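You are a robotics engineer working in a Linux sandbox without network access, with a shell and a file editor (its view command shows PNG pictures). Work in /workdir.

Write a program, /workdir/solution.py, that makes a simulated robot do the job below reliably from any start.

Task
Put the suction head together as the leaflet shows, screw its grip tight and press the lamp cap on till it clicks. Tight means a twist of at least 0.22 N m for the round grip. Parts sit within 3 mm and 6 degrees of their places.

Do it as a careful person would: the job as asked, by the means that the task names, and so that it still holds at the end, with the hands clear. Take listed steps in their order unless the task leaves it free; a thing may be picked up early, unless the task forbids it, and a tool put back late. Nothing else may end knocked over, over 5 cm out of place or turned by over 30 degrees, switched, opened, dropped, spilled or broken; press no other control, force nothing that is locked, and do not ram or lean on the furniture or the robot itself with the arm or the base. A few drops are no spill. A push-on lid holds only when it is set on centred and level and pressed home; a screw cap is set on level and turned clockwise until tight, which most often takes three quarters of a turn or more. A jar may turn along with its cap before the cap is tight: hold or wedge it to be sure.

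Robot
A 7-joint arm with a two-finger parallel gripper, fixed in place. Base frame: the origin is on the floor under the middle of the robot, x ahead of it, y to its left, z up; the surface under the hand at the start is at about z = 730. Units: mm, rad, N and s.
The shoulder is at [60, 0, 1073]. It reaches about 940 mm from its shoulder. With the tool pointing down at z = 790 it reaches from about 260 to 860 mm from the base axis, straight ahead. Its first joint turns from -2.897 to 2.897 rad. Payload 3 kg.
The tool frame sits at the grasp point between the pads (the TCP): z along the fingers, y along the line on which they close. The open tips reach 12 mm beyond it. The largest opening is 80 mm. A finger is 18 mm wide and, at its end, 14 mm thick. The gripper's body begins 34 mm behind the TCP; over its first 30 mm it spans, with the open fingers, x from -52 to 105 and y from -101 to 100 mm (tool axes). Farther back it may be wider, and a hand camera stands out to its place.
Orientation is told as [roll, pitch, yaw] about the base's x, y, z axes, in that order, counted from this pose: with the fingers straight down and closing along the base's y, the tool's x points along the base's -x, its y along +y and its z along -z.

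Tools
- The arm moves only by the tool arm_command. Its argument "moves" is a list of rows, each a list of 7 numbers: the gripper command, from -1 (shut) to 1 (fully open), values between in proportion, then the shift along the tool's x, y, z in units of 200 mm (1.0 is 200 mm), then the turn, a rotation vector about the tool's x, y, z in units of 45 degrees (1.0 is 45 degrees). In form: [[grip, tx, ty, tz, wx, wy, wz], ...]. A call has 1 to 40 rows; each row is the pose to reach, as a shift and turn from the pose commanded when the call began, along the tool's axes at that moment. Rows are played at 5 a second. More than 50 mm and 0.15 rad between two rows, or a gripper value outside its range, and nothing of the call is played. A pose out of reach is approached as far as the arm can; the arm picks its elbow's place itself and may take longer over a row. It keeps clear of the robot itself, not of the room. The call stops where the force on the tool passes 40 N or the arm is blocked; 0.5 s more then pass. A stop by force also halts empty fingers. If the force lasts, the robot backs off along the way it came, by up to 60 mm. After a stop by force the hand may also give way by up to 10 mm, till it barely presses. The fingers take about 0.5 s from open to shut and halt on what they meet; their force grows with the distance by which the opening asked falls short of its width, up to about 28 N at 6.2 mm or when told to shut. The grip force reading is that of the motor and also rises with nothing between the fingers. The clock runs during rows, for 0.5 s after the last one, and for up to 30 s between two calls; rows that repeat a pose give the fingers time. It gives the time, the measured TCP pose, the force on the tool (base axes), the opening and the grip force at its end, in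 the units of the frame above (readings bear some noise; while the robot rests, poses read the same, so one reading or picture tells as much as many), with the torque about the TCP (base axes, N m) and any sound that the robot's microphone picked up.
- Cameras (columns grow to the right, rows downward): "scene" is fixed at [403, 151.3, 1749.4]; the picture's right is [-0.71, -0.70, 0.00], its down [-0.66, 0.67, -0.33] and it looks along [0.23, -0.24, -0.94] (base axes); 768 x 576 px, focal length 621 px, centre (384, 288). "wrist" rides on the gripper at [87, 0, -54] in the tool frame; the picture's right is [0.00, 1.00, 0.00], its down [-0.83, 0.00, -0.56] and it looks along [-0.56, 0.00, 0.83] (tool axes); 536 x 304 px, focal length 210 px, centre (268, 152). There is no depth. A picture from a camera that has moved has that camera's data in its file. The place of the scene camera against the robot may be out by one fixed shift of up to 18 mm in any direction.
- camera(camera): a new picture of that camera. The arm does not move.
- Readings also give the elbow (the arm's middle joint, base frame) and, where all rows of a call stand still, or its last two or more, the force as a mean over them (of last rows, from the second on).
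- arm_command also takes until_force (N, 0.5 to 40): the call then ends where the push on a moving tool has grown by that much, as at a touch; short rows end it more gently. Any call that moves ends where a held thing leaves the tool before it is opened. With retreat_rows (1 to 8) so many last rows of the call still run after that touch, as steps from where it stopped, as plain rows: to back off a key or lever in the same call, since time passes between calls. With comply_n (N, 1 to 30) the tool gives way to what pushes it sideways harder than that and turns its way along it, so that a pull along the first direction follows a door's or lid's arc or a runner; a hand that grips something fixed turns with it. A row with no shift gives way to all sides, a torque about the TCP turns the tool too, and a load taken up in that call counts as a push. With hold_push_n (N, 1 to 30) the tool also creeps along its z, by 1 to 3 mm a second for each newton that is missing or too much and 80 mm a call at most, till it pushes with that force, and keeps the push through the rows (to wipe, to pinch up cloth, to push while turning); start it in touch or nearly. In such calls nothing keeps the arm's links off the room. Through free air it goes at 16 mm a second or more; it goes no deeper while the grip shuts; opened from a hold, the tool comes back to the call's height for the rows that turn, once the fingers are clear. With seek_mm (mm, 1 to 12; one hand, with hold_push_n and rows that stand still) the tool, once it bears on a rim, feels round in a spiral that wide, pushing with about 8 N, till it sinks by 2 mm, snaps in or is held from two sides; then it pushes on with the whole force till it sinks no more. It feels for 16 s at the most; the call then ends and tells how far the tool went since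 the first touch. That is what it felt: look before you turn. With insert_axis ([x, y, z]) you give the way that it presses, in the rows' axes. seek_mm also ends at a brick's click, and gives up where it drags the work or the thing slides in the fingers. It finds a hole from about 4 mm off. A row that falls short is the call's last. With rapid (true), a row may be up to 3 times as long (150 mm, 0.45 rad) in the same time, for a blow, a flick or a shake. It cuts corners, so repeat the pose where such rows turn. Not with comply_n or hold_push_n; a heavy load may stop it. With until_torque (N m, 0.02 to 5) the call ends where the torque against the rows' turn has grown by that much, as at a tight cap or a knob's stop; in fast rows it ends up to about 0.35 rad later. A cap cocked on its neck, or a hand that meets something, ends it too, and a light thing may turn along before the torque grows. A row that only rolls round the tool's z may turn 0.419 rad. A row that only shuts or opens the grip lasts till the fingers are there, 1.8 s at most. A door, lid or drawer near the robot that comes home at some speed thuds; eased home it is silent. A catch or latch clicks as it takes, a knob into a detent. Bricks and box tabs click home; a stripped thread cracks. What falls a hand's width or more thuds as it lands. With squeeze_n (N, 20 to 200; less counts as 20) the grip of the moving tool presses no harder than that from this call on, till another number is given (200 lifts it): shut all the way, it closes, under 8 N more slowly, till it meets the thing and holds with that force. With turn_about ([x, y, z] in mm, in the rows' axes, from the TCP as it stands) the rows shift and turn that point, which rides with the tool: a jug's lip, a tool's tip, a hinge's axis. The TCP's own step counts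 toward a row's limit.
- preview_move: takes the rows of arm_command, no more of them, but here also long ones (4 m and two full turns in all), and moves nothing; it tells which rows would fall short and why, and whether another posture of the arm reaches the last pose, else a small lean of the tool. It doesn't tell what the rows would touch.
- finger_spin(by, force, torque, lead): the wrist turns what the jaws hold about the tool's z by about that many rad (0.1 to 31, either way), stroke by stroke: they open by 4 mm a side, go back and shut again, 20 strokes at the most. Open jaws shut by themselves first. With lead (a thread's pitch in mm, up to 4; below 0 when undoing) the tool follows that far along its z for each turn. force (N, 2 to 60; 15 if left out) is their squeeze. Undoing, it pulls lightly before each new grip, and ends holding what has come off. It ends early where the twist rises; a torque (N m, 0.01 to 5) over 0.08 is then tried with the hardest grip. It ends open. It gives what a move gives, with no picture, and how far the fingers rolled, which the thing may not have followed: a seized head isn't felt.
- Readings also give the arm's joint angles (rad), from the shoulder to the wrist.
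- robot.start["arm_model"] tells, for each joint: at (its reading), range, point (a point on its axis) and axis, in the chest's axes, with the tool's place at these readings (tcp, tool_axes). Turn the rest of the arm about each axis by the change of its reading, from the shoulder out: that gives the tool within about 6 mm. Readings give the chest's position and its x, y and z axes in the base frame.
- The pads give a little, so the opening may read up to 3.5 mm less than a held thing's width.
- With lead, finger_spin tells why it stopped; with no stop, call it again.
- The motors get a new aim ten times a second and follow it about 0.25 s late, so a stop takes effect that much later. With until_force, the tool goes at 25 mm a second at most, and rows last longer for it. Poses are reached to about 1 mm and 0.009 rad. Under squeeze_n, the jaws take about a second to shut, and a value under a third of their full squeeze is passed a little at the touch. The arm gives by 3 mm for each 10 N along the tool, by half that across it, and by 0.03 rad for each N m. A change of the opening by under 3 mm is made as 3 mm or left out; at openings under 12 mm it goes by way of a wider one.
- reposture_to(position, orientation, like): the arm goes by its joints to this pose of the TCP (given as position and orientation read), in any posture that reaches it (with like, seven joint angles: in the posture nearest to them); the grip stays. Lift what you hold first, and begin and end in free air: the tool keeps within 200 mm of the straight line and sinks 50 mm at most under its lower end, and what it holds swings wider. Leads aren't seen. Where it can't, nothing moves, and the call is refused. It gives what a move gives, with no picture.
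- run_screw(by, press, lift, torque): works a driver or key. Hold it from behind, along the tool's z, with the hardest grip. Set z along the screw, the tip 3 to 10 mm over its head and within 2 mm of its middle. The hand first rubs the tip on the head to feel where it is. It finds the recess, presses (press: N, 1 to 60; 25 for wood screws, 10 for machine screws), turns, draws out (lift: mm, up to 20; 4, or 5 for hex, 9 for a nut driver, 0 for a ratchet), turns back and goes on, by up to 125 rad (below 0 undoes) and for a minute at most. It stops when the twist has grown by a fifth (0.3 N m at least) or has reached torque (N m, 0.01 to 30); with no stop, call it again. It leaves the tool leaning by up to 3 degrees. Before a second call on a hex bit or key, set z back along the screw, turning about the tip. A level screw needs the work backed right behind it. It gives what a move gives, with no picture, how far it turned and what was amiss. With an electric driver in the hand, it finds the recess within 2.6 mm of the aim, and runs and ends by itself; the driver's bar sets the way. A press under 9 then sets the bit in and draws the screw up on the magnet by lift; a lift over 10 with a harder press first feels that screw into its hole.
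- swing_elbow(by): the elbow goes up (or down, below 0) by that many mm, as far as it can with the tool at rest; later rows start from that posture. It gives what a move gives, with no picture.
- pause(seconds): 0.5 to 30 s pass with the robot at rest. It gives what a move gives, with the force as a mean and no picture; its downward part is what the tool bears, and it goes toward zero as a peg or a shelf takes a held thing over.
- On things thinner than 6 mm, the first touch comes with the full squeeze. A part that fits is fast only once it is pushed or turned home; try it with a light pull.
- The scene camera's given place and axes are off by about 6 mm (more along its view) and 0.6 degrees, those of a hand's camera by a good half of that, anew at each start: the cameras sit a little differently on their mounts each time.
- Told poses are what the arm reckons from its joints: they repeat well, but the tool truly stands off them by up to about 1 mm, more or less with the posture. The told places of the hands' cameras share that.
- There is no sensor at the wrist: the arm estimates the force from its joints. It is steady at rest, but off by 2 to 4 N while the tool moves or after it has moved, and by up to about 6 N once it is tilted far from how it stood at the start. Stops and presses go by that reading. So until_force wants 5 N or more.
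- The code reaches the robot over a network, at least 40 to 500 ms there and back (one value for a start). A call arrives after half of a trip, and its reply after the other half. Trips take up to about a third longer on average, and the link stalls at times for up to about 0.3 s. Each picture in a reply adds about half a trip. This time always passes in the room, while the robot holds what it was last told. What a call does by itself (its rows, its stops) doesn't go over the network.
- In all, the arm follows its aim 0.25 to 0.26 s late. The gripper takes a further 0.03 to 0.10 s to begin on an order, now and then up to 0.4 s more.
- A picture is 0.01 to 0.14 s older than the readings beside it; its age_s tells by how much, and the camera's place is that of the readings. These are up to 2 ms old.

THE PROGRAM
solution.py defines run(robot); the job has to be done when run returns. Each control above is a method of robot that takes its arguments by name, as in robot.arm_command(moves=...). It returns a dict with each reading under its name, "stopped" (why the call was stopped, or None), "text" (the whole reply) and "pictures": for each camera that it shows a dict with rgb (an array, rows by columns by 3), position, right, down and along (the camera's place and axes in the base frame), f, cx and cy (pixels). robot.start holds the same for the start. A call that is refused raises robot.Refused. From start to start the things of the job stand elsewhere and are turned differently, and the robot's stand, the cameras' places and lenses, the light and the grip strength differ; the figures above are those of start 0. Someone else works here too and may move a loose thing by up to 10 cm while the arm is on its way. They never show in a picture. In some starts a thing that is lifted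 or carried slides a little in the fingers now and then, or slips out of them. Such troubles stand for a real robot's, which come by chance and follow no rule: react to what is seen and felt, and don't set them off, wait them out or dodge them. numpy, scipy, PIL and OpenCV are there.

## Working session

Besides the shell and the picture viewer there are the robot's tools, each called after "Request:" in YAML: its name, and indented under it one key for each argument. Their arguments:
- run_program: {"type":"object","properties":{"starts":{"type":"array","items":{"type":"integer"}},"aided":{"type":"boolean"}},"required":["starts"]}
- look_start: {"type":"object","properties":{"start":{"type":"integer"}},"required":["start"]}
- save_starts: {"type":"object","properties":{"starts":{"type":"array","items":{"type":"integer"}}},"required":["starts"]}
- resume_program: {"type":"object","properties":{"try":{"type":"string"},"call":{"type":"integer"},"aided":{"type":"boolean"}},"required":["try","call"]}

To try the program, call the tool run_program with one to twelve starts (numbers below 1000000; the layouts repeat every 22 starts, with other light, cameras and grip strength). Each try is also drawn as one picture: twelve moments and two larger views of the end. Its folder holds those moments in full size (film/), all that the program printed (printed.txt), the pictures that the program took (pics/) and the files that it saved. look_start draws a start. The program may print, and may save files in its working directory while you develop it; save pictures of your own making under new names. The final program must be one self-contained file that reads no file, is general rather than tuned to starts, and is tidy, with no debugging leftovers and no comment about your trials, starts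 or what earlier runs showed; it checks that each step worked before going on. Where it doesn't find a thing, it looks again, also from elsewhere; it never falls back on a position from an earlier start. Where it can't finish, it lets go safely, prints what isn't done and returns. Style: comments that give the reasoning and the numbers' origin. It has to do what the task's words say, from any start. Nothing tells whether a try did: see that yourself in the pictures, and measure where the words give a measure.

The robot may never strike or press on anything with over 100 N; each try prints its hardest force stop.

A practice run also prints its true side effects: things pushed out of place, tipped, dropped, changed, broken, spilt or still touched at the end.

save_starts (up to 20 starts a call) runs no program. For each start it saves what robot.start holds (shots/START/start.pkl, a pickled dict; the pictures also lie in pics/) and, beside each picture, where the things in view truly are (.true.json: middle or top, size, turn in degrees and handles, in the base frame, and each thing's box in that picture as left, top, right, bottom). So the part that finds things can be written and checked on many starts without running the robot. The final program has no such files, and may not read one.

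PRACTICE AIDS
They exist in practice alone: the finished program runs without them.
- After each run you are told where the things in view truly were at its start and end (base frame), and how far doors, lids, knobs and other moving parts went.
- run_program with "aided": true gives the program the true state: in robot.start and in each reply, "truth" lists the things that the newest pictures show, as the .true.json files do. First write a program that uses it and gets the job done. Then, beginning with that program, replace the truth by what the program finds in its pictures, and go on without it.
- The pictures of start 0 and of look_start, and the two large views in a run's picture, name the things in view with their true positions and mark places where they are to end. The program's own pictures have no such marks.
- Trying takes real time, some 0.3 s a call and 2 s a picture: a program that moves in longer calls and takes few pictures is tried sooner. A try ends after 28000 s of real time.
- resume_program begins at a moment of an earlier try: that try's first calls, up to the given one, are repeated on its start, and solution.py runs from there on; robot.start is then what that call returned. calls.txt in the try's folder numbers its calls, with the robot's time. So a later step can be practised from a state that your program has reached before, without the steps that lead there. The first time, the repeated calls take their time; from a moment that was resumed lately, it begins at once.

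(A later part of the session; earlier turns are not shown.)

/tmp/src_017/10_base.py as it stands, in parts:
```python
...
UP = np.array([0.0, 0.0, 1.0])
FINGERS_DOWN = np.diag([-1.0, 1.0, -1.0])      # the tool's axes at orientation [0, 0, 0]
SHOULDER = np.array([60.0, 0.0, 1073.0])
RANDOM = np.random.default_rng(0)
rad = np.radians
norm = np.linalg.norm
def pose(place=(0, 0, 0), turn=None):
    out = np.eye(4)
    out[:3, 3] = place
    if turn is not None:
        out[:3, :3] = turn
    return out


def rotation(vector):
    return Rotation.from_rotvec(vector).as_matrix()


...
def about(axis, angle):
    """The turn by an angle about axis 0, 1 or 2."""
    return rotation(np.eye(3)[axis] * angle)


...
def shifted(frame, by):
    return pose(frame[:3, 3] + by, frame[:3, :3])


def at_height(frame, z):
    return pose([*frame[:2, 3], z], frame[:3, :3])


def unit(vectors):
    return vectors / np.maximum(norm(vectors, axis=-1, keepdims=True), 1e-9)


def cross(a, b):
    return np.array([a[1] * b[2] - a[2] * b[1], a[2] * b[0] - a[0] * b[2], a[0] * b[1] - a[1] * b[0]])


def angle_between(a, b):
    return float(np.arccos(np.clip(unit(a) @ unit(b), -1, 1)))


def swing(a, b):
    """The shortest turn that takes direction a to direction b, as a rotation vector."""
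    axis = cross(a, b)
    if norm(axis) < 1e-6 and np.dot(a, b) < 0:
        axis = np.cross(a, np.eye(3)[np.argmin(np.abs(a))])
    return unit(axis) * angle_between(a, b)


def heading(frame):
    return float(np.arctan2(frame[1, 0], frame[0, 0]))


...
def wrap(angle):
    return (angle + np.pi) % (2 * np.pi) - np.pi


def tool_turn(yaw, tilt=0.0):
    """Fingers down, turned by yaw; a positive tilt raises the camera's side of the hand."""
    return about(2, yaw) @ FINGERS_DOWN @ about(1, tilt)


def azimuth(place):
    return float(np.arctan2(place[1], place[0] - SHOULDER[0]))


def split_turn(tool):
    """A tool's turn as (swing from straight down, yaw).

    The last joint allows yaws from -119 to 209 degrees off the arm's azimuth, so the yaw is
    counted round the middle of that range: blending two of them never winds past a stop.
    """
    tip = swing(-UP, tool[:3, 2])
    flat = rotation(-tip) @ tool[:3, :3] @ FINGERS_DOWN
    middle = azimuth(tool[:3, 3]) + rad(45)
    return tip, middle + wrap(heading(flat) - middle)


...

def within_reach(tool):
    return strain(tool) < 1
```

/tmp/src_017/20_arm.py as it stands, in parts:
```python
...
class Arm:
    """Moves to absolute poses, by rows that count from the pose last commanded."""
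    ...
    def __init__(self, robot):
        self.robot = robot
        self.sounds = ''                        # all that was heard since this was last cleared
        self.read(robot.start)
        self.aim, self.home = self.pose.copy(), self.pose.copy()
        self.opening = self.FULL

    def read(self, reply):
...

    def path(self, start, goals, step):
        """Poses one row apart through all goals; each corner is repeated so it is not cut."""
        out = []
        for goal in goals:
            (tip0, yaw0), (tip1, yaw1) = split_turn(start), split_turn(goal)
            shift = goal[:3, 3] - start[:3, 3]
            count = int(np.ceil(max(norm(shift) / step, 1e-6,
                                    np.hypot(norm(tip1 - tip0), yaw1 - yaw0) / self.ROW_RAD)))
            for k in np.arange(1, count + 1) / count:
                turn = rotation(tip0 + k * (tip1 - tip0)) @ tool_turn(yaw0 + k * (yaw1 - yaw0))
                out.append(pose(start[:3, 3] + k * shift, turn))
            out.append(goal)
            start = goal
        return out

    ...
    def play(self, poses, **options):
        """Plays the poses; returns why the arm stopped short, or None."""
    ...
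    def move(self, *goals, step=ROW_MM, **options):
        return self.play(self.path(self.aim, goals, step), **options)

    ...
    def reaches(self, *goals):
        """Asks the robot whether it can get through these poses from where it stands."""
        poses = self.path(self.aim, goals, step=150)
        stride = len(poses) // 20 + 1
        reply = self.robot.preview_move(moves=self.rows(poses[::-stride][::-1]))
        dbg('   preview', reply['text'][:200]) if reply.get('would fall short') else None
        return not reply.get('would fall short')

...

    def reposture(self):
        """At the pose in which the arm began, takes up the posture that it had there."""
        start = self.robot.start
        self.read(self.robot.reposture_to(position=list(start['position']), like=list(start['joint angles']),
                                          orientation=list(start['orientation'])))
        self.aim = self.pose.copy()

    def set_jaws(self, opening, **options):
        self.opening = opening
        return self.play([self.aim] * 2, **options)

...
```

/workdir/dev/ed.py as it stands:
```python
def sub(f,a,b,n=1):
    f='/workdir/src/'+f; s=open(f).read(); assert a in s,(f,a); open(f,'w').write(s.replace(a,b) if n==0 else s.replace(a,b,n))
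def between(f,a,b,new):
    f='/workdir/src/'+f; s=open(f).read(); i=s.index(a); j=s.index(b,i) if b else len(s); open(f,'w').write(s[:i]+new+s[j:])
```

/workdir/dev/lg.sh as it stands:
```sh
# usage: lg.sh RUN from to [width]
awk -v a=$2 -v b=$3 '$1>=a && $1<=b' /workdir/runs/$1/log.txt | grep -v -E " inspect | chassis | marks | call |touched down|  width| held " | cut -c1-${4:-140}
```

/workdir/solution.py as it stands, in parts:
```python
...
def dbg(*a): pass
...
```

```bash
cd /workdir; cat runs/019_start7/log.txt
```

```text
0.0 start q=[0.05, -0.36, -0.54, 2.37, -0.2, 1.08, -0.37] p=[445.5, -229.0, 1079.1] e=[18.2, -45.0, 1394.0] 
4.0 go (557, 290, 1000, 74, 45) None q=[0.58, 0.57, 0.14, 1.46, -0.48, 1.8, -0.51] p=[557.1, 289.9, 999.9] e=[254.2, 140.0, 1295.0] 
5.2 swing q=[0.58, 0.57, 0.14, 1.46, -0.48, 1.8, -0.51] p=[557.8, 289.1, 999.8] e=[254.2, 140.0, 1295.0] out of reach, approached as far as the arm can: row 1
7.2 go (557, 290, 1000, 74, 45) None q=[0.58, 0.57, 0.14, 1.46, -0.48, 1.8, -0.51] p=[557.1, 289.9, 999.9] e=[254.2, 140.0, 1295.0] mean force: [0.14, 0.48, 3.47]
11.6 go (580, -280, 1000, 30, 28) None q=[-0.09, 0.39, -0.33, 1.74, -0.27, 1.34, -0.84] p=[580.6, -279.7, 999.9] e=[249.1, -43.1, 1335.8] 
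12.8 swing q=[-0.09, 0.39, -0.33, 1.74, -0.27, 1.34, -0.84] p=[580.5, -279.8, 999.8] e=[249.1, -43.1, 1335.8] out of reach, approached as far as the arm can: row 1
13.9 swing q=[-0.09, 0.39, -0.33, 1.74, -0.27, 1.34, -0.84] p=[580.5, -279.8, 999.8] e=[249.1, -43.1, 1335.8] out of reach, approached as far as the arm can: row 1
17.6 go (400, 0, 1050, 120, -30) None q=[0.04, -0.42, -0.23, 2.54, 0.31, 1.36, -2.37] p=[400.9, 0.7, 1049.9] e=[6.1, -20.9, 1394.2] 
25.9 go (400, -250, 1050, -90, 20) None q=[-0.62, -0.22, -0.11, 2.34, 0.24, 1.26, 0.74] p=[400.4, -250.4, 1049.5] e=[65.0, -15.0, 1399.1] 
35.0 go (450, 250, 1050, 180, 30) None q=[0.39, -0.39, 0.21, 2.67, -0.48, 0.46, -2.15] p=[450.4, 250.0, 1049.8] e=[12.1, -1.1, 1395.9] 
36.3 swing q=[0.39, -0.39, 0.21, 2.67, -0.48, 0.46, -2.15] p=[450.3, 249.8, 1049.8] e=[12.1, -1.1, 1395.9] out of reach, approached as far as the arm can: row 1
40.2 go (550, -100, 1000, 90, 40) None q=[-0.12, -0.01, 0.12, 2.34, -0.86, 1.02, -1.03] p=[550.6, -100.1, 1000.4] e=[137.9, 0.1, 1390.0] 
46.9 go (550, -100, 1000, -80, 30) None q=[-0.27, 0.09, -0.08, 2.14, 0.48, 1.23, 0.81] p=[550.2, -99.6, 999.7] e=[165.0, -36.9, 1380.0] 
50.4 go (445, -229, 1079, 0, 0) None q=[-0.39, -0.31, -0.14, 2.38, -0.05, 1.07, -0.5] p=[444.9, -229.1, 1079.1] e=[39.1, -4.0, 1398.9] 
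51.6 swing q=[-0.39, -0.31, -0.14, 2.38, -0.05, 1.07, -0.5] p=[445.0, -229.0, 1079.0] e=[39.1, -4.0, 1398.9] out of reach, approached as far as the arm can: row 1
53.9 go (580, -280, 1000, 30, 33) None q=[-0.3, 0.42, -0.06, 1.68, -0.42, 1.45, -0.75] p=[580.2, -279.7, 999.9] e=[253.1, -65.0, 1329.1] 
56.2 go (445, -229, 1079, 0, 0) None q=[-0.39, -0.31, -0.14, 2.38, -0.05, 1.07, -0.5] p=[445.5, -228.6, 1079.0] e=[39.1, -4.0, 1399.1] 
59.8 go (380, 200, 1079, 90, 30) None q=[0.19, -0.37, 0.52, 2.38, -0.24, 1.41, -0.85] p=[379.8, 199.7, 1079.2] e=[7.2, 31.1, 1394.1] 
66.8 go (380, -200, 1079, -90, 30) None q=[-0.65, -0.31, -0.1, 2.37, 0.35, 1.46, 0.73] p=[380.2, -200.0, 1078.4] e=[41.0, 4.0, 1398.9] 
73.7 go (380, 200, 1079, 90, 30) None q=[0.17, -0.37, 0.53, 2.38, -0.23, 1.41, -0.85] p=[380.0, 200.4, 1078.5] e=[6.0, 32.9, 1392.9] 
80.7 go (380, -200, 1079, -90, 30) None q=[-0.64, -0.31, -0.1, 2.37, 0.35, 1.46, 0.73] p=[380.3, -200.5, 1078.5] e=[40.9, 4.0, 1399.0] 
81.9 swing q=[-0.64, -0.31, -0.1, 2.37, 0.35, 1.46, 0.73] p=[380.2, -200.4, 1078.6] e=[40.2, 4.0, 1398.9] out of reach, approached as far as the arm can: row 1
85.6 go (600, 0, 1000, 0, 0) None q=[-0.24, 0.06, 0.24, 2.19, -0.02, 0.89, 0.02] p=[599.9, 0.7, 1000.1] e=[161.0, -4.0, 1384.0] 
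86.8 swing q=[-0.24, 0.06, 0.24, 2.19, -0.02, 0.89, 0.02] p=[599.8, 0.3, 1000.3] e=[161.0, -4.0, 1384.0] out of reach, approached as far as the arm can: row 1
90.4 go (380, 200, 1079, 90, 40) None q=[0.13, -0.28, 0.63, 2.31, -0.35, 1.54, -0.76] p=[380.0, 200.1, 1079.3] e=[31.0, 44.9, 1395.1] 
93.5 go (380, -200, 1079, 90, -30) None q=[0.1, -0.45, -0.78, 2.39, 0.13, 1.39, -2.19] p=[379.9, -200.8, 1079.1] e=[-18.9, -65.8, 1382.9] 
98.5 go (380, 200, 1079, -60, 30) None q=[-0.06, -0.51, 0.34, 2.54, 0.69, 1.33, 1.02] p=[379.8, 200.4, 1079.1] e=[-23.1, 32.9, 1387.1] 
103.8 go (380, -200, 1079, 90, 30) None q=[-0.1, -0.66, -0.25, 2.71, -0.77, 1.04, -1.49] p=[380.3, -200.1, 1078.7] e=[-72.1, -6.9, 1372.0] 
107.5 go (600, 0, 1000, 0, 0) None q=[0.03, 0.06, -0.03, 2.19, 0.0, 0.89, -0.0] p=[599.7, 0.1, 999.5] e=[162.1, 1.0, 1383.1] 
108.9 repost q=[0.03, 0.06, -0.03, 2.19, 0.0, 0.89, -0.0] p=[599.7, -0.2, 999.8] e=[160.9, 0.1, 1384.1] 
110.1 swing q=[0.03, 0.06, -0.03, 2.19, 0.0, 0.89, -0.0] p=[599.7, -0.2, 999.7] e=[160.9, 0.1, 1384.1] out of reach, approached as far as the arm can: row 1
```

```bash
cd /workdir; sh dev/lg.sh 018_start9 960 1100 330; echo; sh dev/lg.sh 018_start4 760 1100 200
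```

```text
963   before grip [-0.15,-0.08,-0.01] 0.62
979  seating yaw 30.31 short 0 gap 15
1001   lowered left 4.74 off [-0.27,-0.55] [1.0,1.0,3.1] 
1006   seated [-0.01,0.47,4.49] 0.34 0.72
1075   spin mean force: [1.18,2.24,2.83] | fingers rolled: 18.85 | strokes: 7 [-0.22,0.16,0.01] sunk 3.96
1080   seated [0.33,0.14,0.88] 0.32 0.76
1084 TROUBLE grip the arm fell short
1084 STEP grip -12.80 shaken
1089   unwind [1.14,1.69,-1.73,1.98,1.62,1.77,2.07]
1090 TROUBLE grip the arm fell short
1090 STEP grip -12.80 shaken
1095   unwind [1.13,1.69,-1.73,1.98,1.62,1.77,2.07]
1096 TROUBLE grip the arm fell short
1096 STEP grip -12.80 shaken

761   find  bar@[699.5,191.8,794.6]/90 4270.32 0.88
761  grasp bar@[699.5,191.8,794.6]/90 pitch 45 at [4.9,0.0,10.4] w 27 45 yaw 151 tilt 45 gap 14.11 strain 0.98
770   before grip [0.32,-0.59,0.17] 0.95
784 TROUBLE bar the arm fell short
784 STEP bar 50.00 shaken
787   unwind [-0.06,1.16,0.69,0.48,-0.02,2.15,-2.2]
795  put down bar@[700.4,191.0,752.0]/8 yaw -90.00 tilt 37.30
820 STEP bar 50.00 
833   find  bar@[700.3,191.9,745.5]/0 5263.68 0.88
833  grasp bar@[700.3,191.9,745.5]/0 pitch 0 at [0.0,0.0,13.5] w 27 45 yaw 90 tilt 0 gap 11.43 strain 0.38
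840   before grip [-0.02,0.33,-0.11] 0.83
852  seating yaw 134.96 short 0 gap 9.03
866   lowered left 0.15 off [-1.07,0.83] [-0.4,0.9,0.2] 
870   seated [0.07,1.04,0.22] 0.38 0.91
870 STEP panel -118.00 
888   find  panel@[489.3,645.1,780.9]/0 3506.05 0.76
888  grasp panel@[489.3,645.1,780.9]/0 pitch 0 at [0.0,0.0,72.5] w 8 26 yaw 225 tilt 0 gap 14.95 strain 0.78
896   before grip [0.65,0.37,0.13] 0.73
908   unwind [0.7,0.99,0.71,0.74,-0.58,1.56,-2.78]
919  put down panel@[700.4,191.0,780.7]/0 yaw 60.00 tilt 0.24
942   find  panel@[699.9,191.6,780.9]/0 5672.99 0.76
942  grasp panel@[699.9,191.6,780.9]/0 pitch 0 at [0.0,0.0,74.1] w 58 76 yaw -30 tilt 0 gap 15 strain 0.58
950   before grip [0.51,-0.39,-0.5] 0.82
962  seating yaw 134.97 short 0 gap 7.82
980   lowered left -0.11 off [-0.84,0.06] [-1.3,-0.3,-0.1] 
984   seated [-0.74,0.82,-0.25] 0.58 0.87
984 STEP panel 118.00 
1003   find  panel@[447.2,687.3,780.9]/0 4803.13 0.78
1003  grasp panel@[447.2,687.3,780.9]/0 pitch 8 at [0.0,0.0,71.5] w 58 76 yaw 135 tilt 8 gap 4.23 strain 0.96
1009   before grip [-0.31,0.58,-0.25] 0.81
1021 TROUBLE panel the arm fell short
1021 STEP panel 118.00 shaken
1023 TROUBLE panel the arm fell short
1023 STEP panel 118.00 shaken
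1025 TROUBLE panel the arm fell short
1025 STEP panel 118.00 shaken
1028 TROUBLE panel the arm fell short
1028 STEP panel 118.00 shaken
1032    preview would fall short: row 3,4,5,6,7,8,9,10,11,12 (row 3: joint 4 at its end (1 is at the shoulder); short by 59.0 mm and 0.087 rad; another posture of the arm reaches the last pose)
1032    preview would fall short: row 3,4,5,6,7,8,9,10 (row 3: joint 4 at its end (1 is at the shoulder); short by 109.0 mm and 0.052 rad; another posture of the arm reaches the last pose)
1032    preview would fall short: row 3,4,5,6,7,8,9,10 (row 3: joint 4 at its end (1 is at the shoulder); short by 110.0 mm and 0.052 rad; another posture of the arm reaches the last pose)
1032    preview would fall short: row 3,4,5,6,7,8,9,10,11,12 (row 3: joint 4 at its end (1 is at the shoulder); short by 65.0 mm and 0.105 rad; another posture of the arm reaches the last pose)
1032    preview would fall short: row 3,4,5,6,7,8,9,10,11,12,13,14,15,16 (row 3: joint 4 at its end (1 is at the shoulder); short by 28.0 mm and 0.07 rad; another posture of the arm reaches the last p
1032    preview would fall short: row 3,4,5,6,7,8,9,10,11,12,13,14,15,16 (row 3: joint 4 at its end (1 is at the shoulder); short by 9.0 mm and 0.052 rad; another posture of the arm reaches the last p
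1032    preview would fall short: row 3,4,5,6,7,8,9,10,11,12 (row 3: joint 4 at its end (1 is at the shoulder); short by 71.0 mm and 0.087 rad; another posture of the arm reaches the last pose)
1032  put down panel@[700.4,191.0,780.7]/0 yaw 60.00 tilt 7.34
1057 STEP panel 118.00 
1070   find  panel@[700.6,189.9,780.2]/0 6447.29 0.82
1070  grasp panel@[700.6,189.9,780.2]/0 pitch 0 at [0.0,0.0,74.1] w 58 76 yaw 61 tilt 0 gap 15 strain 0.25
1076   before grip [0.44,0.5,-0.12] 0.83
1090  seating yaw 134.92 short 0 gap 15
```

```bash
cd /workdir; sh dev/lg.sh 018_start20 700 830 200; echo; sh dev/lg.sh 018_start18 50 500 200 | head -50
```

```text
705  put down panel@[639.3,370.7,741.8]/90 yaw 150.00 tilt 0.26
737   find  panel@[640.5,371.4,742.4]/90 6901.73 0.83
737  grasp panel@[640.5,371.4,742.4]/90 pitch 45 at [-11.7,0.0,52.0] w 58 67 yaw -30 tilt 45 gap 3.39 strain 0.96
748   before grip [0.16,-0.27,-0.48] 0.88
758  put down panel@[559.3,390.5,780.8]/3 yaw 180.00 tilt 42.40
774   unwind [0.17,1.12,0.64,1.07,-0.13,1.68,-2.44]
796   find  panel@[561.9,390.4,779.9]/0 7441.07 0.78
796  grasp panel@[561.9,390.4,779.9]/0 pitch 0 at [0.0,0.0,74.1] w 58 76 yaw 0 tilt 0 gap 11.18 strain 0.52
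806   before grip [1.37,-0.23,0.24] 0.90
818   unwind [1.46,0.64,-0.92,1.82,0.6,1.0,0.29]
823 TROUBLE panel it found no way there; nothing moved
823 STEP panel 118.00 shaken
825   unwind [1.65,0.4,-2.45,2.42,0.29,1.06,-0.99]
826 TROUBLE panel it found no way there; nothing moved
826 STEP panel 118.00 shaken
828   unwind [1.65,0.4,-2.45,2.42,0.29,1.06,-0.99]
829 TROUBLE panel it found no way there; nothing moved
829 STEP panel 118.00 shaken

52 leaflet [69.83,207.26,-8.0]r[0.0,-0.0,-0.2] 0.50
52   find  cover@[819.2,136.1,775.5]/0 35963.52 0.73
52   find  panel@[802.2,309.9,779.8]/0 7789.97 0.77
52   find  panel@[802.3,370.0,779.8]/0 4602.67 0.76
52   find  cup@[589.1,176.2,758.3]/0 7902.20 0.79
52   find  mount@[589.2,481.5,751.5]/0 1678.78 0.83
52   find  impeller@[575.2,245.1,744.0]/0 2480.81 0.78
52   find  bar@[645.3,-139.9,744.4]/0 5752.05 0.85
52   find  cell@[511.1,-100.9,738.2]/90 2539.37 0.59
52   find  cell@[606.0,-186.8,770.2]/0 1639.68 0.72
52   find  cell@[639.9,-228.7,770.4]/0 1208.40 0.68
52   find  cell@[581.1,-241.9,770.4]/0 1054.26 0.77
52   find  cell@[675.2,-276.0,770.5]/0 886.83 0.72
52   find  cap@[560.3,-34.7,743.7]/0 863.03 0.83
52   find  grip@[849.3,-47.9,763.2]/0 1881.41 0.71
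52   find  filter@[741.2,436.2,764.8]/0 3015.01 0.82
52   find  motor@[849.1,410.2,765.0]/0 312.12 0.69
52 STEP mount -41.00 
82   find  mount@[589.1,481.2,751.4]/0 3805.36 0.79
82  grasp mount@[589.1,481.2,751.4]/0 pitch 8 at [0.0,0.0,32.5] w 38 56 yaw 79 tilt 8 gap 15 strain 0.48
98   before grip [-0.05,-0.01,-0.56] 0.88
106  seating yaw 99.07 short 2 gap 2.89
117   lowered left 2.26 off [0.19,0.45] [-1.0,0.3,1.4] 
120   seated [0.39,0.02,-0.21] 0.72 0.79
120 STEP motor -41.00 
132   find  motor@[849.2,410.0,764.5]/0 882.47 0.58
132   find aloft motor@[850.0,410.0,763.9]/2 916.55 0.60
132  blockers motor@[849.2,410.0,764.5]/0 panel@[802.2,309.9,779.8]/0 panel@[802.3,370.0,779.8]/0
149   find  panel@[802.2,310.2,779.7]/0 4165.87 0.76
149  grasp panel@[802.2,310.2,779.7]/0 pitch 8 at [0.0,0.0,74.1] w 58 76 yaw 90 tilt 8 gap 15 strain 0.95
154   before grip [0.07,0.57,-0.28] 0.79
166  put down panel@[650.3,360.2,779.9]/0 yaw 60.00 tilt 7.52
185   find  motor@[849.9,410.4,764.2]/0 952.14 0.63
185  blockers motor@[849.9,410.4,764.2]/0 panel@[802.3,370.0,779.8]/0
201   find  panel@[802.2,370.4,779.7]/0 7719.22 0.85
201  grasp panel@[802.2,370.4,779.7]/0 pitch 30 at [0.0,0.0,74.1] w 58 76 yaw -90 tilt 30 gap 15 strain 0.96
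210   before grip [-0.11,-0.1,-0.22] 0.81
223  put down panel@[590.1,-79.8,779.9]/0 yaw 30.00 tilt 30.43
245   find  motor@[850.1,411.1,764.2]/0 1316.74 0.65
245  grasp motor@[850.1,411.1,764.2]/0 pitch 37 at [3.2,-5.5,32.8] w 30 48 yaw 206 tilt 37 gap 9.41 strain 1.00
255   before grip [-0.43,-1.13,0.21] 0.79
263    STOP the forearm leant on something,up to 45 N | hardest press of base,trunk or arm so far: 44 N | stops so far: 1 | stopped in row 2: the arm was blocked (forearm on something outside); the co
263 TROUBLE motor the hand touched something on its way down to the motor
263 STEP motor -41.00 shaken
284 STEP motor -41.00 
294   find  motor@[849.5,410.6,764.9]/0 1246.59 0.65
294  grasp motor@[849.5,410.6,764.9]/0 pitch 38 at [0.0,-5.5,33.6] w 30 48 yaw 205 tilt 38 gap 11.63 strain 1.00
305   before grip [-0.08,-0.61,0.12] 0.79
317  put down motor@[590.1,0.2,764.9]/0 yaw 60.00 tilt 37.46
342   find  motor@[587.8,2.3,764.0]/0 1742.54 0.60
```

View /workdir/runs/019_start7/film.png

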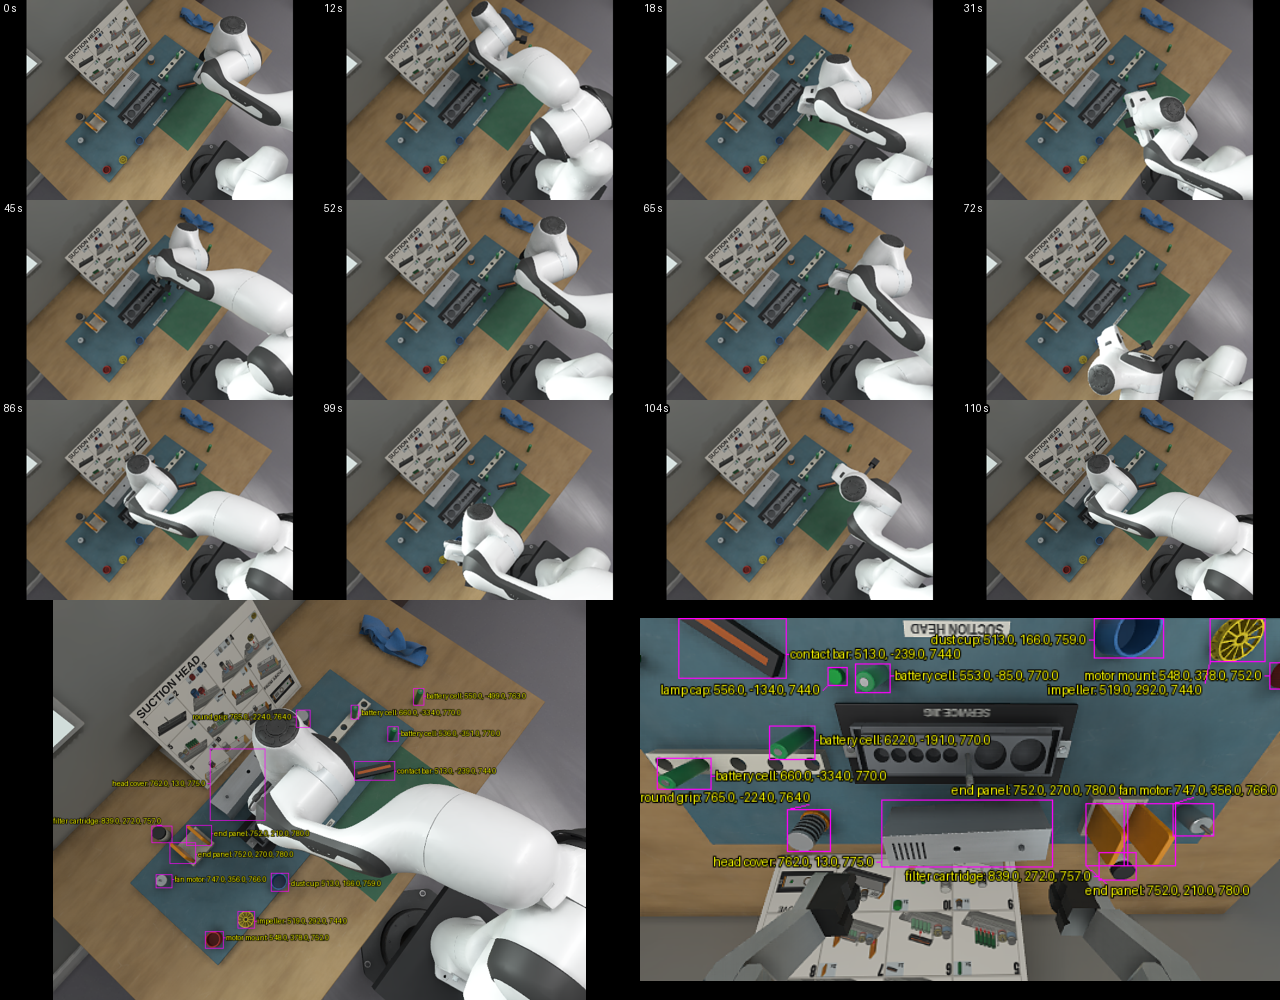

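```bash
cd /workdir; cp -r src /tmp/src_018; cat dev/ed.py; cat > /tmp/e.py <<'E'
exec(open('/workdir/dev/ed.py').read())
between('10_base.py', 'def split_turn(tool):', 'def within_reach(tool):', '''def split_turn(tool, last_joint=rad(-45)):
    """A tool's turn as (swing from straight down, yaw).

    The yaw is counted round the one that this angle of the last joint gives, by default the middle
    of its range: blending two such yaws never winds past a stop.
    """
    tip = swing(-UP, tool[:3, 2])
    flat = rotation(-tip) @ tool[:3, :3] @ FINGERS_DOWN
    middle = azimuth(tool[:3, 3]) - last_joint
    return tip, middle + wrap(heading(flat) - middle)


def corner_angle(a, b, opposite):
    """The angle between two sides of a triangle."""
    return np.arccos(np.clip((a * a + b * b - opposite * opposite) / (2 * a * b), -1, 1))


def wrist_pose(tool):
    """The wrist's centre with the elbow straight up: x runs along the forearm, z along the hinge.

    From the arm's model: the forearm's axis dips 12 degrees more than its span, and the wrist's
    centre lies 207 mm behind the TCP and 88 mm off the tool's axis.
    """
    z, flange = tool[:3, 2], tool[:3, 3] - 207 * tool[:3, 2] - SHOULDER
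    along = flange
    for _ in range(4):                          # which way that 88 mm points depends on the forearm
        wrist = flange - 88 * unit(along - (along @ z) * z)
        slope = np.arcsin(wrist[2] / norm(wrist)) - corner_angle(FOREARM, norm(wrist), UPPER_ARM) - rad(12)
        along = np.cos(slope) * unit(wrist * [1, 1, 0]) + np.sin(slope) * UP
    hinge = unit(cross(along, z))
    return pose(wrist + SHOULDER, np.array([along, cross(hinge, along), hinge]).T)


def posture(tool):
    """The joints' angles for a pose, with the elbow straight up.

    The upper arm's axis lies 0.255 rad off its span, and the arm is straight with joint 4 at 0.467.
    """
    def turn(a, b, axis):
        return np.arctan2(cross(a, b) @ axis, a @ b)

    along, _, hinge, centre = wrist_pose(tool)[:3].T
    span, z = centre - SHOULDER, tool[:3, 2]
    return np.array([azimuth(centre), angle_between(span, UP) - corner_angle(UPPER_ARM, norm(span), FOREARM) - 0.255,
                     0, np.pi + 0.467 - corner_angle(UPPER_ARM, FOREARM, norm(span)),
                     turn(unit(cross(UP, span)), hinge, along), angle_between(along, z),
                     wrap(turn(hinge, tool[:3, 1], z) + rad(45)) - rad(45)])


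def strain(tool):
    """How near a pose is to the arm's limits; over 1, it is not tried.

    The elbow has to stay bent, and the last joint ends 164 degrees from its middle. Where the
    tool comes in line with the forearm, the joints on either side of the hinge whirl round.
    """
    elbow, roll, bend, twist = posture(tool)[3:]
    return max((2.2 - elbow) / 1.5, abs(roll) / rad(100), (rad(50) - bend) / rad(38), abs(twist + rad(45)) / rad(158))


def climb(tool, height):
    """The way up to a height: straight, but for drawing in where the arm would be stretched out."""
    least, stops = min(posture(tool)[3], 0.9), [tool]
    for z in np.linspace(tool[2, 3], max(height, tool[2, 3]), 5)[1:]:
        stop = at_height(stops[-1], z)
        while posture(stop)[3] < least:
            stop = shifted(stop, -2 * about(2, azimuth(stop[:3, 3]))[:, 0])
        stops.append(stop)
    return stops[1:] if norm((stops[-1] - tool)[:2]) > 1 else stops[-1:]


''')
sub('10_base.py', "SHOULDER = np.array([60.0, 0.0, 1073.0])\n", "SHOULDER = np.array([60.0, 0.0, 1073.0])\nUPPER_ARM, FOREARM = 327.0, 393.0               # from joint to joint, in the arm's model\n")
between('20_arm.py', '    def path(self, start, goals, step):', '            count = int(np.ceil(max(norm(shift)', '''    def path(self, goals, step):
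        """Poses one row apart through all goals; each corner is repeated so it is not cut."""
        start, out = self.aim, []
        tip1, yaw1 = split_turn(start, self.joints[6])
        for goal in goals:
            (tip0, yaw0), (tip1, yaw1) = (tip1, yaw1), split_turn(goal)
            shift = goal[:3, 3] - start[:3, 3]
            if norm(shift[:2]) < 30 and abs(wrap(yaw1 - yaw0)) < 0.3:
                yaw1 = yaw0 + wrap(yaw1 - yaw0)             # on the spot, the wrist is not unwound
''')
sub('20_arm.py', "self.play(self.path(self.aim, goals, step), **options)", "self.play(self.path(goals, step), **options)")
sub('20_arm.py', "self.path(self.aim, goals, step=150)", "self.path(goals, step=150)")
sub('20_arm.py', "        self.aim, self.home = self.pose.copy(), self.pose.copy()\n        self.opening = self.FULL\n", "        self.aim, self.opening = self.pose.copy(), self.FULL\n")
between('20_arm.py', '    def reposture(self):', '    def set_jaws(', '''    def raise_elbow(self):
        """Brings the elbow straight up, in steps so small that the tool hardly leaves its place."""
        for _ in range(8):
            change = posture(self.pose) - self.joints
            size = np.abs(change[:6]).max()
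            if size < 0.25:
                break
            try:
                self.read(self.robot.reposture_to(position=self.reply['position'], orientation=self.reply['orientation'],
                                                  like=(self.joints + change * min(0.5 / size, 1)).tolist()))
            except self.robot.Refused:
                dbg('   reposture refused')
                break                           # the arm works on as it is, with less range to spare
            dbg('   reposture', self.joints, (self.pose - self.aim)[:3, 3])
            self.aim = self.pose.copy()

''')
E
python3 /tmp/e.py; sed -n 1,50p src/20_arm.py
```

```text
def sub(f,a,b,n=1):
    f='/workdir/src/'+f; s=open(f).read(); assert a in s,(f,a); open(f,'w').write(s.replace(a,b) if n==0 else s.replace(a,b,n))
def between(f,a,b,new):
    f='/workdir/src/'+f; s=open(f).read(); i=s.index(a); j=s.index(b,i) if b else len(s); open(f,'w').write(s[:i]+new+s[j:])


# ----------------------------------------------------------------------------------------------
# The arm
# ----------------------------------------------------------------------------------------------

class Trouble(Exception):
    """A step did not work out; the text says what was seen or felt."""


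class Arm:
    """Moves to absolute poses, by rows that count from the pose last commanded."""

    ROW_MM, ROW_RAD = 46.0, 0.135               # a little under a row's limits of 50 mm, 0.15 rad
    FULL = 80.0                                 # the largest opening
    ASTRAY = 'the arm fell short'

    def __init__(self, robot):
        self.robot = robot
        self.sounds = ''                        # all that was heard since this was last cleared
        self.read(robot.start)
        self.aim, self.opening = self.pose.copy(), self.FULL

    def read(self, reply):
        self.reply = reply
        turn = Rotation.from_euler('xyz', reply['orientation']).as_matrix() @ FINGERS_DOWN
        self.pose = pose(reply['position'], turn)
        self.force = np.array(reply['force'], float)
        self.width, self.joints = reply['grip_width'], reply['joint angles']
        self.sounds += ''.join(line for line in reply['text'].splitlines() if line.startswith('heard'))
        dbg('   heard', reply.get('heard')) if 'heard' in reply['text'] else None
        dbg('   STOP', dbg_text(reply)[:250], self.pose[:3, 3], self.force) if reply['stopped'] and 'asked' not in reply['stopped'] and 'mean' not in reply['text'] else None
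        return reply

    def path(self, goals, step):
        """Poses one row apart through all goals; each corner is repeated so it is not cut."""
        start, out = self.aim, []
        tip1, yaw1 = split_turn(start, self.joints[6])
        for goal in goals:
            (tip0, yaw0), (tip1, yaw1) = (tip1, yaw1), split_turn(goal)
            shift = goal[:3, 3] - start[:3, 3]
            if norm(shift[:2]) < 30 and abs(wrap(yaw1 - yaw0)) < 0.3:
                yaw1 = yaw0 + wrap(yaw1 - yaw0)             # on the spot, the wrist is not unwound
            count = int(np.ceil(max(norm(shift) / step, 1e-6,
                                    np.hypot(norm(tip1 - tip0), yaw1 - yaw0) / self.ROW_RAD)))
            for k in np.arange(1, count + 1) / count:
                turn = rotation(tip0 + k * (tip1 - tip0)) @ tool_turn(yaw0 + k * (yaw1 - yaw0))
                out.append(pose(start[:3, 3] + k * shift, turn))
            out.append(goal)
            start = goal
```

```bash
cd /workdir; cat > /tmp/e.py <<'E'
exec(open('/workdir/dev/ed.py').read())
between('20_arm.py', '    def path(self, goals, step):', '            count = int(np.ceil(max(norm(shift)', '''    def path(self, start, goals, step):
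        """Poses one row apart through all goals; each corner is repeated so it is not cut."""
        out, (tip1, yaw1) = [], split_turn(start, self.joints[6])
        for goal in goals:
            (tip0, yaw0), (tip1, yaw1) = (tip1, yaw1), split_turn(goal)
            if abs(azimuth(goal[:3, 3]) - azimuth(start[:3, 3])) < 0.1 and abs(wrap(yaw1 - yaw0)) < 0.3:
                yaw1 = yaw0 + wrap(yaw1 - yaw0)             # on the way up or down, the wrist is not unwound
            shift = goal[:3, 3] - start[:3, 3]
''')
sub('20_arm.py', "self.play(self.path(goals, step), **options)", "self.play(self.path(self.aim, goals, step), **options)")
sub('20_arm.py', "self.path(goals, step=150)", "self.path(self.aim, goals, step=150)")
E
python3 /tmp/e.py; cat src/10_base.py src/20_arm.py > solution.py; cat >> solution.py <<'E'

F = []
def dbg(*a): F[0].write('    ' + ' '.join(str(np.round(x, 2).tolist()) if not isinstance(x, str) else x for x in a) + '\n')
def dbg_text(r):
    skip = ('t:', 'position', 'orientation', 'force', 'ft_torque', 'grip_width', 'grasp_force', 'joint', 'elbow', 'chest')
    return ' | '.join(l for l in r['text'].split('\n') if not l.startswith(skip))
def run(robot):
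    f = open('log.txt', 'w'); F.append(f); arm = Arm(robot)
    def log(tag):
        f.write(f"{arm.reply['t']:.1f} {tag} q={np.round(arm.joints,2).tolist()} n={posture(arm.pose).round(2).tolist()} {dbg_text(arm.reply)[:90]}\n"); f.flush()
    def go(x, y, z, yaw, tilt):
        s = arm.move(pose([x, y, z], tool_turn(rad(yaw), rad(tilt)))); log(f'go {x,y,z,yaw,tilt} {s}')
    def spoil(d, n):
        for _ in range(n):
            like = np.array(arm.joints); like[2] += d; like[0] -= d * np.cos(like[1])
            try:
                arm.read(robot.reposture_to(position=list(arm.reply['position']), orientation=list(arm.reply['orientation']), like=like.tolist())); arm.aim = arm.pose.copy()
            except robot.Refused as e: f.write(f'refused {e}\n'); break
        log('spoilt')
    def fix():
        arm.raise_elbow(); log('fixed')
    log('start'); fix()
    go(580, -280, 1000, 30, 33); spoil(-0.5, 3); fix()
    spoil(-0.5, 3); go(445, -229, 1079, 0, 0); fix()
    spoil(-0.5, 6); fix()
    go(600, 100, 1000, 90, -35); spoil(0.5, 4); fix()
    go(650, 100, 1000, -100, 0); spoil(-0.5, 5); fix()
    go(700, 100, 1000, 0, -45); spoil(-0.5, 3); fix()
    go(500, 100, 1000, 0, -45); fix()
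    go(447, 687, 900, 135, 8); 
    s = arm.move(*climb(arm.aim, 1100)); log(f'climb {s} {arm.pose[:3, 3]}')
    go(447, 687, 1150, 135, 8); go(447, 720, 1150, 135, 8); fix(); go(700, 191, 1000, 60, 8); fix()
    for k in range(3): arm.play([arm.aim @ pose(turn=about(2, 0.135 * n)) for n in range(1, 12)]); log('rolled')
    s = arm.move(shifted(arm.aim, 20 * UP), pose([700, 191, 1000], tool_turn(rad(60)))); log(f'back {s}'); fix()
    for k in range(3): arm.play([arm.aim @ pose(turn=about(2, -0.135 * n)) for n in range(1, 12)]); log('rolled')
    fix(); s = arm.move(shifted(arm.aim, 20 * UP), pose([700, 191, 1000], tool_turn(rad(60)))); log(f'back {s}'); fix()
E
```

```text
(no output)
```

Request:
run_program:
  starts: [7]

```text
start 7: the program ran to its end; ended at 197 s after 113 calls; force stops 0; side effects: none; picture: runs/020_start7/film.png
truly, at the start (base frame, mm): dust cup middle [513.0, 166.0, 759.0], turned 130.0 degrees; filter cartridge middle [839.0, 272.0, 757.0], turned -22.0 degrees; motor mount middle [548.0, 378.0, 752.0], turned -58.0 degrees; fan motor middle [747.0, 356.0, 766.0], turned -34.0 degrees; impeller middle [519.0, 292.0, 744.0], turned -142.0 degrees; battery cell middle [553.0, -85.0, 770.0], turned -45.0 degrees; battery cell middle [536.0, -351.0, 770.0], turned -127.0 degrees; battery cell middle [622.0, -191.0, 770.0], turned -22.0 degrees; battery cell middle [660.0, -334.0, 770.0], turned -90.0 degrees; battery cell middle [550.0, -499.0, 763.0], turned -31.0 degrees; contact bar middle [513.0, -239.0, 744.0], turned 53.0 degrees; end panel middle [752.0, 270.0, 780.0], turned -90.0 degrees; end panel middle [752.0, 210.0, 780.0], turned -90.0 degrees; head cover middle [762.0, 13.0, 775.0], turned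 93.0 degrees; round grip middle [765.0, -224.0, 764.0], turned 164.0 degrees; lamp cap middle [556.0, -134.0, 744.0], turned 127.0 degrees
truly, at the end (base frame, mm): dust cup middle [513.0, 166.0, 759.0], turned 130.0 degrees; filter cartridge middle [839.0, 272.0, 757.0], turned -22.0 degrees; motor mount middle [548.0, 378.0, 752.0], turned -58.0 degrees; fan motor middle [747.0, 356.0, 766.0], turned -34.0 degrees; impeller middle [519.0, 292.0, 744.0], turned -142.0 degrees; battery cell middle [553.0, -85.0, 770.0], turned -45.0 degrees; battery cell middle [536.0, -351.0, 770.0], turned -127.0 degrees; battery cell middle [622.0, -191.0, 770.0], turned -22.0 degrees; battery cell middle [660.0, -334.0, 770.0], turned -90.0 degrees; battery cell middle [550.0, -499.0, 763.0], turned -31.0 degrees; contact bar middle [513.0, -239.0, 744.0], turned 53.0 degrees; end panel middle [752.0, 270.0, 780.0], turned -90.0 degrees; end panel middle [752.0, 210.0, 780.0], turned -90.0 degrees; head cover middle [762.0, 13.0, 775.0], turned 93.0 degrees; round grip middle [765.0, -224.0, 764.0], turned 164.0 degrees; lamp cap middle [556.0, -134.0, 744.0], turned 127.0 degrees
```

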